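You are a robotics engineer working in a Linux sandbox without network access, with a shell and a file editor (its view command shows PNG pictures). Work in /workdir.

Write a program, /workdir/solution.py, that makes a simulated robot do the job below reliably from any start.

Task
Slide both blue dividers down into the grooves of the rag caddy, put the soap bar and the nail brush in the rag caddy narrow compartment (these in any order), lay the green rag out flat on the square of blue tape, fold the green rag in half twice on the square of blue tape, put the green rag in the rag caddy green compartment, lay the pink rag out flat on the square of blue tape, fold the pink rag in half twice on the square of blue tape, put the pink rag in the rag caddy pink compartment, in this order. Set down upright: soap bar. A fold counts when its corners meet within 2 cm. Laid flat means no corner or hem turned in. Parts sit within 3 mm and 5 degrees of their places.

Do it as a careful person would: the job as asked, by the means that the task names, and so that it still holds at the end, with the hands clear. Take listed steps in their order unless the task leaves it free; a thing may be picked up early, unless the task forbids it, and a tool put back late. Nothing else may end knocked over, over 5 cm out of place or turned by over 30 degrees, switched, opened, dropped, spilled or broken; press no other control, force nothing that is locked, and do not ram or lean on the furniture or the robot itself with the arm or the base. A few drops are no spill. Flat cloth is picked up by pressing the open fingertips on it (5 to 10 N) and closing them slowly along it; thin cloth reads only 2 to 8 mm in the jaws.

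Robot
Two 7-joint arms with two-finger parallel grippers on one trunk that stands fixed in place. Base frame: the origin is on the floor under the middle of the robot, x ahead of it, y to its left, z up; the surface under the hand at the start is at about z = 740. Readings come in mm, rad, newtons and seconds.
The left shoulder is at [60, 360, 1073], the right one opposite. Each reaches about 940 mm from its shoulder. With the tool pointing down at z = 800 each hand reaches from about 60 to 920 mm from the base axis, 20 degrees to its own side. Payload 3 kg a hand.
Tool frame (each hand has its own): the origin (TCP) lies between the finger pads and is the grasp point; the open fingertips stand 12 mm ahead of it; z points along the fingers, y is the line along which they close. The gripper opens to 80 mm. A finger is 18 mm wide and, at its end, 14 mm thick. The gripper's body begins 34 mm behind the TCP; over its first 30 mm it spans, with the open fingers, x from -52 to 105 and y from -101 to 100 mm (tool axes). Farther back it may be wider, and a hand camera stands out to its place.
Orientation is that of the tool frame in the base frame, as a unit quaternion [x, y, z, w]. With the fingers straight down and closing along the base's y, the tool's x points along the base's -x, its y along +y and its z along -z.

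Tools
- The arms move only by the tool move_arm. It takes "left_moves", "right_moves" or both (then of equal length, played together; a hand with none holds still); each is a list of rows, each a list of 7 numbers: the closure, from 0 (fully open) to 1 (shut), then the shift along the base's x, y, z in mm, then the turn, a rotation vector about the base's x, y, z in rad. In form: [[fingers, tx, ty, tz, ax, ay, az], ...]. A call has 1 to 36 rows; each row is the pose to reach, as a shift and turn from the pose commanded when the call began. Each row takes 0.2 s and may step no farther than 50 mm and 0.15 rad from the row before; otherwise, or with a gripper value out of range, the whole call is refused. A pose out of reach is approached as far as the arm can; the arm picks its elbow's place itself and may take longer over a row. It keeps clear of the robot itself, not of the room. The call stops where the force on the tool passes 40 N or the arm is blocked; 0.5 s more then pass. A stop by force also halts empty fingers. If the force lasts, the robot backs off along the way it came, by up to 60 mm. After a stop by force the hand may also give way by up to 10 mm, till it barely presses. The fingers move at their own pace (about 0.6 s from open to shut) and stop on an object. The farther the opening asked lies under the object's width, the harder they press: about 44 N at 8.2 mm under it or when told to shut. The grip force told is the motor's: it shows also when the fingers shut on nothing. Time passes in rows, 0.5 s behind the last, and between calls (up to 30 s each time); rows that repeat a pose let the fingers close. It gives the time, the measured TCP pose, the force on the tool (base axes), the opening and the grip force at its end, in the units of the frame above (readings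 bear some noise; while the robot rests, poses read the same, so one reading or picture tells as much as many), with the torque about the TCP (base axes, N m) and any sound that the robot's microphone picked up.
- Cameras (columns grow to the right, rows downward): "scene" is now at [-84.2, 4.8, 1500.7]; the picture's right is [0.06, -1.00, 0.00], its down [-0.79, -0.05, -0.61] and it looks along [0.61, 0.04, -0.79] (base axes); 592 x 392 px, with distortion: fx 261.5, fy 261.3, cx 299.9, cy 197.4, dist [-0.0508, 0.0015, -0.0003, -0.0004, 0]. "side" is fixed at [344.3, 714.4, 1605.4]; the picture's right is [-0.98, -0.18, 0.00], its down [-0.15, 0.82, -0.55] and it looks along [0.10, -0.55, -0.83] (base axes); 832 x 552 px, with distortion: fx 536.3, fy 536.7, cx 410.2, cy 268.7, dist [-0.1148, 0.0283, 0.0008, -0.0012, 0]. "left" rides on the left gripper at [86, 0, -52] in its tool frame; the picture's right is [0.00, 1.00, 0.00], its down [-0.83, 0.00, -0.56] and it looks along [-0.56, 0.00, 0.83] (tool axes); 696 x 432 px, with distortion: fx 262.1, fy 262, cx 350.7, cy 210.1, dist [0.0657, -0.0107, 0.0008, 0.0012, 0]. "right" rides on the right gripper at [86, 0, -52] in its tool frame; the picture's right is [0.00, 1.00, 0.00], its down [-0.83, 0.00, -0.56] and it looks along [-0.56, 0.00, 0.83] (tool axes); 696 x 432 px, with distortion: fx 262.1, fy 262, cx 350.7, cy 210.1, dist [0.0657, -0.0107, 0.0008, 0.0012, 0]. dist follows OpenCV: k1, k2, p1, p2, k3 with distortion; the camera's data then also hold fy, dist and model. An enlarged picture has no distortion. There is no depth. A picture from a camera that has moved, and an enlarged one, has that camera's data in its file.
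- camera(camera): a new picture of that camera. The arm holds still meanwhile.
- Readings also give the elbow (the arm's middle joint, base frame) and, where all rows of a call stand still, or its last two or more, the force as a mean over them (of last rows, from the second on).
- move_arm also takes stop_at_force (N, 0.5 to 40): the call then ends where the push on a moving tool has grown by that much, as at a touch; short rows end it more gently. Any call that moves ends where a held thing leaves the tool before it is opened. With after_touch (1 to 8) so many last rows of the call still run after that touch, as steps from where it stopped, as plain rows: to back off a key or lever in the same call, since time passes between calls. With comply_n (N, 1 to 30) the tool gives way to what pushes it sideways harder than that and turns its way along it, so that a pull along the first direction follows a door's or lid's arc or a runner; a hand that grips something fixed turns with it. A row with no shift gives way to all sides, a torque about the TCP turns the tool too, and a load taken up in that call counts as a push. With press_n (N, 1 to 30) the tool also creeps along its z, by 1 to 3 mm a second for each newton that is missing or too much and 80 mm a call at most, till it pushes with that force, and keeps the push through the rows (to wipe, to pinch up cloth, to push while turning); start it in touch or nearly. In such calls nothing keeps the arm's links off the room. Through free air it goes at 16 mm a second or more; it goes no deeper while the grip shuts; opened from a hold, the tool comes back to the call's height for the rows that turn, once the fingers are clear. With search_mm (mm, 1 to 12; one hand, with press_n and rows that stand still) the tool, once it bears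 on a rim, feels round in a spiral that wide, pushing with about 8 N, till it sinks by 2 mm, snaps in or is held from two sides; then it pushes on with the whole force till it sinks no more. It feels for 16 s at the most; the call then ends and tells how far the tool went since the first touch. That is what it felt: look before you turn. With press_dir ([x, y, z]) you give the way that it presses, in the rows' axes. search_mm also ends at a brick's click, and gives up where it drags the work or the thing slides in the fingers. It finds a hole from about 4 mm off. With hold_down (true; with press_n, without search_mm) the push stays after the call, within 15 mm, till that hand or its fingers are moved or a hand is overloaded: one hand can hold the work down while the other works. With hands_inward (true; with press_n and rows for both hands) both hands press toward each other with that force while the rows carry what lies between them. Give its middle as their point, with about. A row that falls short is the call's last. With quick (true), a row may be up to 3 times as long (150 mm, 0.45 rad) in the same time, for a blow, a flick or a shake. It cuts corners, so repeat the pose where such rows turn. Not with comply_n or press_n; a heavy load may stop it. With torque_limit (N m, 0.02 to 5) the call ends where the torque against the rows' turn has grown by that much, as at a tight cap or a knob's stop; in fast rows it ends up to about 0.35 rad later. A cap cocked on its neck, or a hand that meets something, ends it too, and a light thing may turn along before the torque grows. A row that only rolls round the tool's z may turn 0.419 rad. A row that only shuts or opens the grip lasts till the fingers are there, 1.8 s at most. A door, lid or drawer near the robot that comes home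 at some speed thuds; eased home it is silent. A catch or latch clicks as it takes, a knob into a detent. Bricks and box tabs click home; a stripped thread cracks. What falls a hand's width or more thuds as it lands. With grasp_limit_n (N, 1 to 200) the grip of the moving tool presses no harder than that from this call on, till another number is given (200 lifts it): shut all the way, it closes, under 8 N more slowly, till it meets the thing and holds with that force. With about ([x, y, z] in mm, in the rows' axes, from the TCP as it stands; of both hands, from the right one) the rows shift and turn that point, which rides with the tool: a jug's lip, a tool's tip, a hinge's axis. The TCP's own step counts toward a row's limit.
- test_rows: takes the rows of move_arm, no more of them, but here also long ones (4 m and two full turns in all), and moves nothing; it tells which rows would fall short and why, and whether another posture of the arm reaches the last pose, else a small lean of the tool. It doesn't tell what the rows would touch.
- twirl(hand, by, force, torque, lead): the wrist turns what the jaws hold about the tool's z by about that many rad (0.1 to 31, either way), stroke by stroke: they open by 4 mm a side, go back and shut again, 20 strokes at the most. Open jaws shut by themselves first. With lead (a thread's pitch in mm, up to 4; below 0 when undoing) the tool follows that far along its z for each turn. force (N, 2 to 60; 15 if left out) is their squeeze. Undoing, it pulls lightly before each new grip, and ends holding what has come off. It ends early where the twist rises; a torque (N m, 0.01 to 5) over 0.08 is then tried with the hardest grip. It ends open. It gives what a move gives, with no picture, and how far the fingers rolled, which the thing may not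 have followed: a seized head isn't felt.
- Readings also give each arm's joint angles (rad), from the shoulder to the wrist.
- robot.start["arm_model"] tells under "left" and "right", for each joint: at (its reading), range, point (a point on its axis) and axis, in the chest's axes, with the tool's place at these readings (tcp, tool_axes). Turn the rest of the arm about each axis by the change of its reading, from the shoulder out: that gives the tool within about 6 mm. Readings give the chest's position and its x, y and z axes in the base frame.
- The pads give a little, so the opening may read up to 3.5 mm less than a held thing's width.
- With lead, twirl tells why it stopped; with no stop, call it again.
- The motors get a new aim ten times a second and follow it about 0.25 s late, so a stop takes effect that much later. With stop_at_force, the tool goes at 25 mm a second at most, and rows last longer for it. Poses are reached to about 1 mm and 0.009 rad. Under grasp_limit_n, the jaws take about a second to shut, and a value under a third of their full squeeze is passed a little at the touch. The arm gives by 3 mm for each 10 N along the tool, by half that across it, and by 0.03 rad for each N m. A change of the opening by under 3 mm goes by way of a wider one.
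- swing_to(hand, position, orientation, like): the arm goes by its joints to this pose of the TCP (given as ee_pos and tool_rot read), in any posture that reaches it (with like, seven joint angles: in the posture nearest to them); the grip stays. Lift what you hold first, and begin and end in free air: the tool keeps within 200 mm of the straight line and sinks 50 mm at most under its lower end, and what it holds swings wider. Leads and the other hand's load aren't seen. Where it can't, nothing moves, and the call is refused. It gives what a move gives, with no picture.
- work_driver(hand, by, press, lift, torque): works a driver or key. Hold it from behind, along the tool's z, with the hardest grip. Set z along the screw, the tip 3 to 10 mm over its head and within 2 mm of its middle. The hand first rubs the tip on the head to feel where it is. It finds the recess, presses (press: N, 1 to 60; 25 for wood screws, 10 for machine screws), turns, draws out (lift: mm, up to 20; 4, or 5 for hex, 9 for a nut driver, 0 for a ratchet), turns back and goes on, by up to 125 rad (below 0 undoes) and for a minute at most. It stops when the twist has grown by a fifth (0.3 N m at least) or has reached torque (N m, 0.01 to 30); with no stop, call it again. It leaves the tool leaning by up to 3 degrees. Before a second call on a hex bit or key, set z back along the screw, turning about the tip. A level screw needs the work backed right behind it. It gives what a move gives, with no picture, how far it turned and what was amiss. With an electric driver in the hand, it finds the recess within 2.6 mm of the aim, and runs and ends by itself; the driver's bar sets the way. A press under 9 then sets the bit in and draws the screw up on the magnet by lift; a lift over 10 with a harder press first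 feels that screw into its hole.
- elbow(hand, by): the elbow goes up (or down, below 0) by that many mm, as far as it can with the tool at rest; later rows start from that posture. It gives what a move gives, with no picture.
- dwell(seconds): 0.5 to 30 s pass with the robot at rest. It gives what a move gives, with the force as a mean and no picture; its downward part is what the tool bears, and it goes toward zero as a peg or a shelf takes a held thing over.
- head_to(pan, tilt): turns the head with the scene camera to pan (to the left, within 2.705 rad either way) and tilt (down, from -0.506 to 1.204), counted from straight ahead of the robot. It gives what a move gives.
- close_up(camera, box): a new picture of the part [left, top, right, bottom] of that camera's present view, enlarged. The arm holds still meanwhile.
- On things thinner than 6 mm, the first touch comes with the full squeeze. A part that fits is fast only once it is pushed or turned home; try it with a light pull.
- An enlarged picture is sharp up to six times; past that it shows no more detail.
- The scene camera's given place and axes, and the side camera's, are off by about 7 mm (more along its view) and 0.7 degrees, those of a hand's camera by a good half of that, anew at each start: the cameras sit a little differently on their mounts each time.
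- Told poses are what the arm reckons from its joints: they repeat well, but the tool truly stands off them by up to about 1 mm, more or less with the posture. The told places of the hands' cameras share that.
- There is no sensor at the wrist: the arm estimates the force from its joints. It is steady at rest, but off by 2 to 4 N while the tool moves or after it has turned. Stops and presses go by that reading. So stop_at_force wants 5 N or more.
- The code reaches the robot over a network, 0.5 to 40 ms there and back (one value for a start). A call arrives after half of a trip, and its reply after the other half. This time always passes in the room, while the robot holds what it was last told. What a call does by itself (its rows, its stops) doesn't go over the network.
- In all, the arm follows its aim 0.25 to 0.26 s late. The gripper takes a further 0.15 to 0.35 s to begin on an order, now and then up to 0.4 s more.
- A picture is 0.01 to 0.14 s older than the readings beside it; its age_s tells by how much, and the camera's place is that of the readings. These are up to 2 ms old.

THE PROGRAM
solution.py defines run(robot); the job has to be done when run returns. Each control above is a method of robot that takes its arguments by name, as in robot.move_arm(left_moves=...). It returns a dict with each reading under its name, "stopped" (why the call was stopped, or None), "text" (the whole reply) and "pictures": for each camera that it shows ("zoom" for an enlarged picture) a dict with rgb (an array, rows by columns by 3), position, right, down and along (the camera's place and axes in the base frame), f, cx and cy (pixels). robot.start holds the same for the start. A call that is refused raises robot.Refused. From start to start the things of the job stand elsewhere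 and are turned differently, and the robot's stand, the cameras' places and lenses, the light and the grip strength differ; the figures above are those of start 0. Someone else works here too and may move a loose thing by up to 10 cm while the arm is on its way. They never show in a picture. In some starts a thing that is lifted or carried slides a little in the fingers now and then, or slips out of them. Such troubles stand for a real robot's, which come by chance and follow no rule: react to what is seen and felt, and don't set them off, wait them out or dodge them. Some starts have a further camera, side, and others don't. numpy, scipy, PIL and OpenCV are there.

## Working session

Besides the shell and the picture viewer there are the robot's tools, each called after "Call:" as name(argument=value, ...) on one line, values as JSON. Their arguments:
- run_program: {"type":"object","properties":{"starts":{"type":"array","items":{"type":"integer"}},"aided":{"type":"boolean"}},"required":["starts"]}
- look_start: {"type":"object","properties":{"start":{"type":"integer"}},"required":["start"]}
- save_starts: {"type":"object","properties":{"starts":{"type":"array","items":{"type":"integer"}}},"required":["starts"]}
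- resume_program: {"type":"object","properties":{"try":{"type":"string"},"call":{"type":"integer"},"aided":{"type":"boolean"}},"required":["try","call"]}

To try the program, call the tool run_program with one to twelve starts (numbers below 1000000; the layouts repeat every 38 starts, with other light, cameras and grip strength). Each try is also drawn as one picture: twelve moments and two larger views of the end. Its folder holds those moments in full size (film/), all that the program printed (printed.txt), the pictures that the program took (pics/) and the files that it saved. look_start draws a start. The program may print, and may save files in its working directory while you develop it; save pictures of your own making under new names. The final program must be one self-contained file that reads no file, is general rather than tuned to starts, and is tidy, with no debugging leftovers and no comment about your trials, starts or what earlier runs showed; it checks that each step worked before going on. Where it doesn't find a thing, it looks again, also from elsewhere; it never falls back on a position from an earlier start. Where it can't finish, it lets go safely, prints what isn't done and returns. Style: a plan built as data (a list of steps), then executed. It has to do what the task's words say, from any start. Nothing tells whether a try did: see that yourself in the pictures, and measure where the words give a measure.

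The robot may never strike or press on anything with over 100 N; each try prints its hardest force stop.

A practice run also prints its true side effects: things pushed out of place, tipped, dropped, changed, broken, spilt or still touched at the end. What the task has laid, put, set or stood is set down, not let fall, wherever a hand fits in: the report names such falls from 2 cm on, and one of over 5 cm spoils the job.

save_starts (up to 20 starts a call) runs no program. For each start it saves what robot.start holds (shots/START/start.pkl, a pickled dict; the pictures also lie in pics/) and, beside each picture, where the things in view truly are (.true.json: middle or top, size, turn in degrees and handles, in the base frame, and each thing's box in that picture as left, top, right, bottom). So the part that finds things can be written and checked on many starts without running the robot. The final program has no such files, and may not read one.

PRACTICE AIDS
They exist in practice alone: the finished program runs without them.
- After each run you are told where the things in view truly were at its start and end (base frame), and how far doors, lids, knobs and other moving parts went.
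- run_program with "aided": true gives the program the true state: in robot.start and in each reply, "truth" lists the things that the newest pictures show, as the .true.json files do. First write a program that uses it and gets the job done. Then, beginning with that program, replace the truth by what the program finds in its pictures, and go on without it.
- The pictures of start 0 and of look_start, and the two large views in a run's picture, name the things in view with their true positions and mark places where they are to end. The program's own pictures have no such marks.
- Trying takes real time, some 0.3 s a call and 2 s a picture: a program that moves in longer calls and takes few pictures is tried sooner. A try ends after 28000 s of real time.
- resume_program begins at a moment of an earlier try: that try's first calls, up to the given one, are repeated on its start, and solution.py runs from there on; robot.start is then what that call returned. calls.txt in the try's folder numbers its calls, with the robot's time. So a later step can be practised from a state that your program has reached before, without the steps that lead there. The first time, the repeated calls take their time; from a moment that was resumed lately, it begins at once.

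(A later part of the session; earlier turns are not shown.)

```bash
cd /workdir/dev; cat p7_b_hang.py p7_d_fold.py
```

```text
# ---------------------------------------------------------------- a hanging rag

HANG_Z = TABLE + 560
DIAGONAL = RAG * math.sqrt(2)


def hang_spot(holder):
    return vec(520, SIGN[holder] * 45, HANG_Z)


def watching(holder, level):
    """The free hand's aim at which its camera looks at the hanging rag from the given height."""
    free = OTHER[holder]
    return Aim(at(hang_spot(holder)[:2] + (0, SIGN[free] * 250), level + 61), facing(free), -1.2, 0, 80)


class Profile:
    """The hanging rag as the free hand sees it, drawn on an upright plane through the holding hand."""

    def __init__(self, rig, holder, colour):
        view = rig.look(OTHER[holder])
        state = rig.state(holder)
        self.pose, self.eye = state[[0, 1, 3]], view.place
        self.across = left_of(unit(state[:2] - view.place[:2]))
        self.offsets, self.levels = np.arange(-170, 170, 1.0), state[2] + np.arange(-390, -90, 1.0)
        plane = np.dstack([np.broadcast_to(self.point(self.offsets), (len(self.levels), len(self.offsets), 2)),
                           np.broadcast_to(self.levels[:, None], (len(self.levels), len(self.offsets)))])
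        self.rgb = view.sample(view.project(plane))
        tint = view.tint(cv2.GaussianBlur(self.rgb, (0, 0), 0.8))
        labels, _ = ndimage.label(ndimage.binary_closing(has_colour(tint, colour), iterations=2))
        under_hand = labels[-45:, 110:-110]
        if np.count_nonzero(under_hand) < 300:
            raise Dropped
        self.mask = labels == np.bincount(under_hand[under_hand > 0]).argmax()
        rows, columns = np.nonzero(self.mask)
        self.tip = at(self.point(self.offsets[columns[rows < rows[0] + 3]].mean()), self.levels[rows[0]])
        self.truth = _G['truth'].get(colour + ' rag')  #D

    def point(self, offsets):
        return self.pose[:2] + np.multiply.outer(offsets, self.across)

    def flatten(self, own):
        """Where places in the holding hand's frame show on the plane, as offset and height."""
        ways = to_world(self.pose, own) - self.eye
        ahead = unit(self.pose[:2] - self.eye[:2])
        shown = self.eye + ways * (norm(self.pose[:2] - self.eye[:2]) / (ways[..., :2] @ ahead))[..., None]
        return np.stack([(shown[..., :2] - self.pose[:2]) @ self.across, shown[..., 2]], -1)

    def tip_miss(self, own):
        return vec((self.tip[:2] - self.pose[:2]) @ self.across, self.tip[2]) - self.flatten(own)


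def scan(rig, holder, colour):
    """Turns the hanging rag before the free hand's camera. Gives its profiles and its lowest tip's own place."""
    free = OTHER[holder]
    rig.go(free, watching(holder, HANG_Z - 320), rest=1)
    level = Profile(rig, holder, colour).tip[2] + 35
    yaw = rig.state(holder)[3]
    step = math.copysign(0.52, middle_yaw(holder, hang_spot(holder)) - yaw)
    profiles = []
    for k in range(6):
        carry(rig, {holder: [Aim(hang_spot(holder), yaw + k * step, rows=8, gentle=True)],
                    free: [watching(holder, level)]}, rest=2)
        profiles.append(Profile(rig, holder, colour))
    fit = optimize.least_squares(lambda own: np.concatenate([p.tip_miss(own) for p in profiles]),
                                 vec(0, 0, level - 35), loss="soft_l1", f_scale=3.0)
    dbg_scan(profiles, fit, colour)  #D
    return profiles, fit.x


def section(profiles, tip, above):
    """The places that the rag's level cut, so far above its tip, covers in all profiles."""
    steps = np.arange(-90, 90.1, 1.5)
    cells = np.array([tip + (x, y, above) for x in steps for y in steps])
    outside = np.zeros(len(cells))
    for profile in profiles:
        miss = np.clip(profile.tip_miss(tip), -12, 12)
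        shown = profile.flatten(cells) + miss
        row = np.clip(int(profile.flatten(tip + (0, 0, above))[1] + miss[1] - profile.levels[0]), 0, len(profile.levels) - 1)
        runs, _ = ndimage.label(profile.mask[row])
        if runs.any():
            nearest = np.argmin(np.where(runs > 0, np.abs(profile.offsets - profile.flatten(tip)[0] - miss[0]), np.inf))
            run = profile.offsets[runs == runs[nearest]]
            outside = np.maximum(outside, np.maximum(run[0] - shown[:, 0], shown[:, 0] - run[-1]))
    return cells[outside <= outside.min() + 1.5, :2]


def hems_of(cut):
    """The two ends of a cut through the hanging corner, each with the way in which the cloth runs out there."""
    hull = cv2.convexHull(cut.astype(np.float32))[:, 0].astype(float)
    a, b = max(itertools.product(hull, hull), key=lambda pair: norm(pair[0] - pair[1]))
    bulge = (hull - a) @ left_of(unit(b - a))
    spine = (a + b) / 2 + left_of(unit(b - a)) * (bulge.max() + bulge.min())
    return [(end, unit(end - spine)) for end in (a, b)]


def hem_bites(profiles, tip):
    """Places on the hems above the lowest tip that lie well off the line from the holding hand down to that tip."""
    for above in (56, 76, 96):
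        axis = tip[:2] * (1 - above / (HANG_Z - tip[2]))
        ends = hems_of(section(profiles, tip, above))
        widest = max(norm(end - axis) for end, _ in ends)
        if widest >= 38:
            break
    log('   bite above', above, 'offsets', [round(norm(end - axis)) for end, _ in ends])  #D
    return [(at(end - 14 * way, tip[2] + above), way) for end, way in ends if norm(end - axis) >= min(widest, 38)]


def take_hanging(rig, holder, colour, tip, bites, gap, pitch):
    """The free hand takes the rag at one of the bites, each an own place and the own way from which to come."""
    free, spot = OTHER[holder], hang_spot(holder)
    now = rig.state(holder)[3]
    choices = [(easy_yaw(holder, spot, SIGN[free] * QUARTER - bearing(way), 2 * math.pi), own) for own, way in bites]
    yaw, own = max(choices, key=lambda c: 30 * min(wrist_room(holder, spot, c[0]), 0.4) - abs(c[0] - now))
    yaw += np.sign(now - yaw) * max(0.25 - wrist_room(holder, spot, yaw), 0)
    carry(rig, {holder: [Aim(spot, yaw, rows=12, gentle=True)]}, rest=6)
    profile = Profile(rig, holder, colour)
    miss = np.clip(profile.tip_miss(tip), -10, 10)
    goal = to_world(profile.pose, own) + at(miss[0] * profile.across, miss[1])
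    back = attitude(facing(free), pitch, 0)[:, 2]
    rig.go(free, Aim(goal - 85 * back, facing(free), pitch, 0, gap), rest=1)
    rig.go(free, Aim(goal, pace=15), rest=1)
    before = rig.look(free)  #D
    rig.go(free, Aim(gap=0))
    dbg_took(rig, free, colour, before, profile, goal, miss)  #D
    if holds_cloth(rig, free):
        return True
    rig.go(free, Aim(gap=gap))
    rig.go(free, Aim(goal - 120 * back, pace=25))
    return False


def hand_over(rig, holder):
    """Both hands hold the rag; the lower one rises to be the holder, while the other brings its end down and lets go."""
    taker = OTHER[holder]
    length = norm(rig.place(holder) - rig.place(taker))
    top, side = hang_spot(taker), vec(0, SIGN[taker], 0)
    middle = vec(top[0], 0, HANG_Z - length / 2)
    half = min(max(0.4 * length, 85), length / 2 - 8)
    carry(rig, {holder: [Aim(middle - 0.7 * half * side + (0, 0, 0.7 * half), facing(holder), -0.3, 0, pace=30),
                         Aim(middle - half * side, pitch=-0.7, pace=30),
                         Aim(top - 35 * side - (0, 0, length - 25), pitch=-1.5, pace=30)],
                taker: [Aim(middle + 0.7 * half * side - (0, 0, 0.7 * half), pitch=-1.2, pace=30),
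                        Aim(middle + half * side, pitch=-0.7, pace=30), Aim(top, pitch=0, pace=30)]})
    rig.go(holder, Aim(gap=80))
    rig.go(holder, Aim(rig.place(holder) - 60 * side - (0, 0, 30), pace=20), watching(taker, HANG_Z - 320))
    rig.call("dwell", seconds=5)
    return taker


def pick_up(job, outline):
    """Takes the rag near one of its tips, a square one by choice, and lets it hang. Returns the hand that holds it."""
    rig = job.rig
    low, high = job.bench()
    others = [p for p in job.rags.values() if p is not outline.hull] + [job.caddy.footprint(), job.board.footprint()]
    bends, inset, choices = outline.bends(24), job.chance.uniform(22, 34), []
    for index, hand in itertools.product(range(0, len(outline.edge), 4), HANDS):
        tip = outline.edge[index]
        inward = unit(outline.body[np.linalg.norm(outline.body - tip, axis=1) < 45].mean(axis=0) - tip)
        xy = tip + inset * inward
        yaw = easy_yaw(hand, xy, bearing(inward))
        fingers = to_world(np.r_[xy, yaw], rectangle(14, 45))
        room = min([xy[1] - low[1] - 110, high[0] - xy[0] - 80] + [clearance(fingers, other) for other in others])
        strain = max(NEAREST - reach_of(hand, xy), reach_of(hand, xy) - FARTHEST, 0)
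        squareness = min(bends[index], 2.6 - bends[index], 1.2)
        merit = 0.3 * norm(tip - outline.centre) + 60 * squareness + 3 * min(room, 5) - 3 * strain
        choices.append((merit - 0.05 * reach_of(hand, xy) + job.chance.uniform(0, 20), hand, xy, yaw))
    _, hand, xy, yaw = max(choices, key=lambda choice: choice[0])
    dbg_top(outline.top, 'pick ' + hand, [outline.edge], [xy])  #D
    pinch(rig, {hand: (xy, yaw)}, 42)
    spot = hang_spot(hand)
    yaw = middle_yaw(hand, spot) + math.copysign(1.3, yaw - middle_yaw(hand, spot))
    carry(rig, {hand: [Aim(at(eased(hand, xy, 295), TABLE + 75), pace=25), Aim(at(eased(hand, xy), TABLE + 240)),
                       Aim(at((eased(hand, xy) + 2 * spot[:2]) / 3, TABLE + 350))]})
    carry(rig, {hand: [Aim(spot, yaw, gentle=True)]}, rest=10)
    return hand


def spread_and_lay(job, holder):
    """Draws the rag out level between the hands and lays it down away from the robot."""
    rig = job.rig
    taker = OTHER[holder]
    half = norm(rig.place(holder) - rig.place(taker)) / 2
    middle, side = vec(500, max(job.station()[1], -100) + 10, HANG_Z - 190), vec(0, SIGN[taker], 0)
    slant = 0.66 * half * (side - (0, 0, 1))
    carry(rig, {holder: [Aim(middle - slant, pace=30), Aim(middle - (half - 2) * side, pace=30)],
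                taker: [Aim(middle + slant, pitch=-0.9, pace=30), Aim(middle + (half - 2) * side, pitch=0, pace=30)]},
          rest=4)
    dbg_side(rig, middle)  #D
    lay(rig, 685, 1, 225)
    rig.move({h: [height(TABLE + 24, pace=8)] for h in HANDS})
    open_hands(rig, HANDS, 36)


def open_in_air(job, outline, colour):
    """Hangs the rag by a corner, takes a hem near the opposite one and lays it with two clean corners showing."""
    rig = job.rig
    holder, changes = pick_up(job, outline), 0
    for _ in range(6):
        profiles, tip = scan(rig, holder, colour)
        if HANG_Z - tip[2] > DIAGONAL - 42 - 15 * changes:
            if take_hanging(rig, holder, colour, tip, hem_bites(profiles, tip), 44, -1.57):
                spread_and_lay(job, holder)
                return
        else:
            cut = section(profiles, tip, 17)
            way = unit(np.subtract(*[end for end, _ in hems_of(section(profiles, tip, 30))]))
            bites = [(at(cut.mean(axis=0), tip[2] + 17), side * way) for side in (-1, 1)]
            if take_hanging(rig, holder, colour, tip, bites, 64, -1.85):
                holder, changes = hand_over(rig, holder), changes + 1
    raise Dropped


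# ---------------------------------------------------------------- folding a rag and stowing it

HALF = RAG / 2


def outline_in(job, view, colour, centre, span, z):
    """The outline of the rag, or of as much of it as a hand's picture shows, taken at the height z."""
    top = TopView(view, centre - span, centre + span, TABLE + z, 0.7)
    mask = rag_mask(job, top, colour)
    if mask.sum() < 8000:
        raise Dropped
    return Outline(top, mask)


def side_grips(corners):
    """Where the hands pinch a flat rag in the middle of its left and right hems."""
    ends = {"left": (corners[0] + corners[3]) / 2, "right": (corners[1] + corners[2]) / 2}
    across = unit(ends["left"] - ends["right"])
    return {h: (ends[h] - SIGN[h] * 18 * across, facing(h) + wrap(bearing(across) - QUARTER)) for h in HANDS}


def fold_once(job, colour):
    """Lifts the flat rag along its middle line and lays it down doubled, with its hems away from the robot."""
    rig = job.rig
    corners = np.array([corner.point for corner in square_corners(job, job.outline)])
    rig.move({h: [Aim(at(eased(h, xy), TABLE + 190), yaw, 0, 0, 40)] for h, (xy, yaw) in side_grips(corners).items()}, rest=1)
    for hand, pair in zip(HANDS, ((0, 3), (1, 2))):
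        found = outline_in(job, rig.look(hand), colour, corners.mean(axis=0), 190, 1.5).corners()
        for k in pair:
            nearest = min(found, key=lambda corner: norm(corner.point - corners[k]), default=None)
            if nearest is None or norm(nearest.point - corners[k]) > 14:
                raise Dropped
            dbg_corner(colour, corners[k], nearest.point)  #D
            if nearest.flaw < 1:
                corners[k] = (corners[k] + nearest.point) / 2
    grips = side_grips(corners)
    half = norm(grips["left"][0] - grips["right"][0]) / 2
    hover(rig, grips, 40)
    gather(rig, grips, TOUCH - 0.5, 13)
    clamp(rig, HANDS, 2.5)
    x, y = max(job.square[0], 440), job.station()[1]
    carry(rig, {h: [height(TABLE + 60, pace=25), height(TABLE + 155, pace=40),
                    Aim((x + 160, y + SIGN[h] * half, TABLE + 150), facing(h))] for h in HANDS})
    ramp = ((160, 132, 48), (60, 85, 30), (-45, 32, 30), (-55, 25, 10))
    carry(rig, {h: [Aim((x + dx, None, TABLE + dz), pace=pace) for dx, dz, pace in ramp] for h in HANDS})
    rig.move({h: [Aim(gap=20)] for h in HANDS})
    rig.move({h: [Aim((x - 75, None, TABLE + 50), pace=15), height(TABLE + 120)] for h in HANDS})
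    job.rags[colour] = rectangle(HALF / 2 + 20, HALF, (x, y))
    job.outline = see_rag(job, colour)
    depth, length = sorted(cv2.minAreaRect(job.outline.hull.astype(np.float32))[1])
    log('   strip box', round(depth, 1), round(length, 1), round(job.outline.area / RAG ** 2, 3))  #D
    if not (HALF - 14 < depth < HALF + 9 and RAG - 12 < length < RAG + 11 and job.outline.area > 0.455 * RAG ** 2):
        dbg_strip(job.outline, colour, np.r_[job.outline.centre, 0], job.outline.body, np.zeros(2))  #D
        raise Dropped


def hem_of_strip(outline, colour):
    """The middle of the doubled rag's far edge and that edge's slant, as a pose."""
    far = outline.edge[(outline.edge[:, 0] > outline.centre[0] + 25) & (np.abs(outline.edge[:, 1] - outline.centre[1]) < 105)]
    slant = -math.atan(np.polyfit(far[:, 1], far[:, 0], 1)[0])
    pose = np.r_[far.mean(axis=0), slant]
    own = to_own(pose, outline.body)
    sides = np.percentile(own[(own[:, 0] > -45) & (own[:, 0] < -5), 1], (1, 99))
    dbg_strip(outline, colour, pose, own, sides)  #D
    return np.r_[to_world(pose, vec(0, sides.mean())), slant]


def fold_again(job, colour):
    """Lifts the doubled rag along its short middle line and lays it down in four layers, with the fold to the left."""
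    rig, hem = job.rig, hem_of_strip(job.outline, colour)
    insets, yaws, level = {"left": -114.0, "right": -24.0}, {"left": 0.0, "right": math.pi}, touch_level(-0.38)
    grips = {h: (to_world(hem, vec(insets[h], 0.75 * (SIGN[h] - 1))), yaws[h] + hem[2]) for h in HANDS}
    hover(rig, grips, 40, -0.38)
    gather(rig, grips, level - 2.5, 16)
    rig.move({h: [Aim(gap=40)] for h in HANDS})
    rig.move({h: [height(level + 14, pace=8), Aim(gap=66)] for h in HANDS}, rest=2)
    gather(rig, grips, level - 3.5, 17)
    clamp(rig, HANDS, 5.5)
    dbg_tips(rig, 'pinched', colour, hem)  #D
    y, rolls = job.square[1] - 30, {"left": -0.3, "right": 0.55}
    carry(rig, {h: [height(TABLE + 60, pace=25), height(TABLE + 142, pace=35),
                    Aim((hem[0] + insets[h], y - 120, None), yaws[h], roll=rolls[h], pace=30)] for h in HANDS}, rest=2)
    dbg_tips(rig, 'hung', colour, vec(hem[0], y - 120, 0))  #D
    ramp = ((-115, 122, 1.0), (20, 90, 1.0), (80, 62, 0.75), (125, 34, 0.4))
    carry(rig, {h: [Aim((None, y + dy, TABLE + dz), roll=share * rolls[h], pace=25) for dy, dz, share in ramp] for h in HANDS})
    rig.move({h: [Aim(gap=24)] for h in HANDS})
    rig.move({h: [Aim((None, y + 165, TABLE + 55), pace=12), height(TABLE + 90, roll=0, pace=20)] for h in HANDS})
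    dbg_tips(rig, 'laid', colour, vec(hem[0], y, 0))  #D
    rig.move({"right": [Aim((hem[0] + 40, y - 90, TABLE + 190))], "left": [Aim(), Aim((hem[0] - 60, None, TABLE + 190), pitch=0)]})
    job.rags[colour] = rectangle(HALF / 2, HALF / 2, (hem[0] - 64, y + 90))
    see_pack(job, colour)


def see_pack(job, colour):
    """The twice folded rag from straight above. It has to be as small and as square as it is when its corners meet."""
    centre = see_rag(job, colour).centre
    job.rig.travel("left", centre + (42, 0), TABLE + 145, 0.0, 0.59, gap=80)
    pack = outline_in(job, job.rig.look("left"), colour, centre, 120, 6)
    dbg_pack(pack, colour)  #D
    short, long = sorted(cv2.minAreaRect(pack.hull.astype(np.float32))[1])
    log('   pack box', round(short, 1), round(long, 1), 'fill', round(pack.area / short / long, 3))  #D
    if not (HALF - 14 < short < HALF + 9 and long < HALF + 16 and pack.area > 0.88 * short * long):
        raise Dropped
    return pack


def way_in(middle, across):
    """The way along which the left hand best draws a rag into the compartment, and the hand's yaw for it."""
    def ease(way):
        yaw = easy_yaw("left", middle, bearing(way) - QUARTER, 2 * math.pi)
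        room = min(min(200 * wrist_room("left", xy, yaw), reach_of("left", xy) - 300, 820 - reach_of("left", xy), 90)
                   for xy in (middle - 135 * way, middle + 60 * way))
        return room - 10 * abs(yaw), way, yaw

    return max((ease(side * heading(across)) for side in (-1, 1)), key=lambda choice: choice[0])[1:]


def stow(job, colour):
    """Takes the folded rag at its fold, draws it over the caddy's wall and lets it down in its compartment."""
    rig, caddy = job.rig, job.caddy
    locate(job, caddy, "left")
    place_caddy(job)
    for gap in (46, 56, 64):
        pack = see_pack(job, colour)
        grip = vec(np.mean(pack.extent(vec(1, 0))), pack.extent(vec(0, 1))[1] + 16 - gap / 2)
        rig.travel("left", grip, TABLE + 35, 0.0, 0.0, -0.06, gap)
        press(rig, {"left": grip}, TOUCH + 0.5)
        rig.go("left", Aim(gap=0))
        say(rig, 'pack pinched', 'left')  #D
        if rig.width("left") > 3:
            break
        open_hands(rig, ["left"], gap)
    middle = caddy.spot((0, MATS[colour]))
    way, yaw = way_in(middle, caddy.pose[2])
    carry(rig, {"left": [Aim((None, grip[1] - 30, TABLE + 80), roll=0, pace=25), Aim((None, grip[1] - 60, TABLE + 165), pace=30),
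                         height(TABLE + 205), Aim(at(middle - 135 * way, TABLE + 205), yaw, gentle=True),
                         height(TABLE + 155, pace=25)]}, rest=2)
    ramp = ((-110, 145), (-40, 105), (20, 85), (58, 60), (60, 32))
    carry(rig, {"left": [Aim(at(middle + s * way, TABLE + dz), pace=20) for s, dz in ramp]})
    rig.go("left", Aim(at(middle + 54 * way, TABLE + 32), gap=18))
    rig.go("left", height(TABLE + 90, pace=25), height(TABLE + 160, gap=80))
    job.rags.pop(colour, None)
    if not is_stowed(job, colour):
        raise Dropped


def is_stowed(job, colour):
    """Whether nothing of the rag shows on the walls round its compartment."""
    caddy, y = job.caddy, MATS[colour]
    locate(job, caddy, "left")
    view = job.rig.wide["left"]
    keep([view], 'stowed', caddy=caddy.pose, colour=colour); dbg_spread('STOWED', colour, caddy.pose, (0, y))  #D
    steps = np.arange(-80, 81, 2)
    ends = [(groove, FLOOR + 2 * DIVIDER[2]) for groove in GROOVES] + [(-196.5, RIM)]
    walls = [lattice((-86.5, 86.5), y + steps, (RIM,))] + [lattice(steps, (end,), (z,)) for end, z in ends if abs(end - y) < 90]
    tint = view.tint(view.sample(view.project(carried(frame_of(caddy.pose), np.concatenate(walls)))[None]))
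    log('   on the walls', np.count_nonzero(has_colour(tint, colour)))  #D
    return np.count_nonzero(has_colour(tint, colour)) < 12
```

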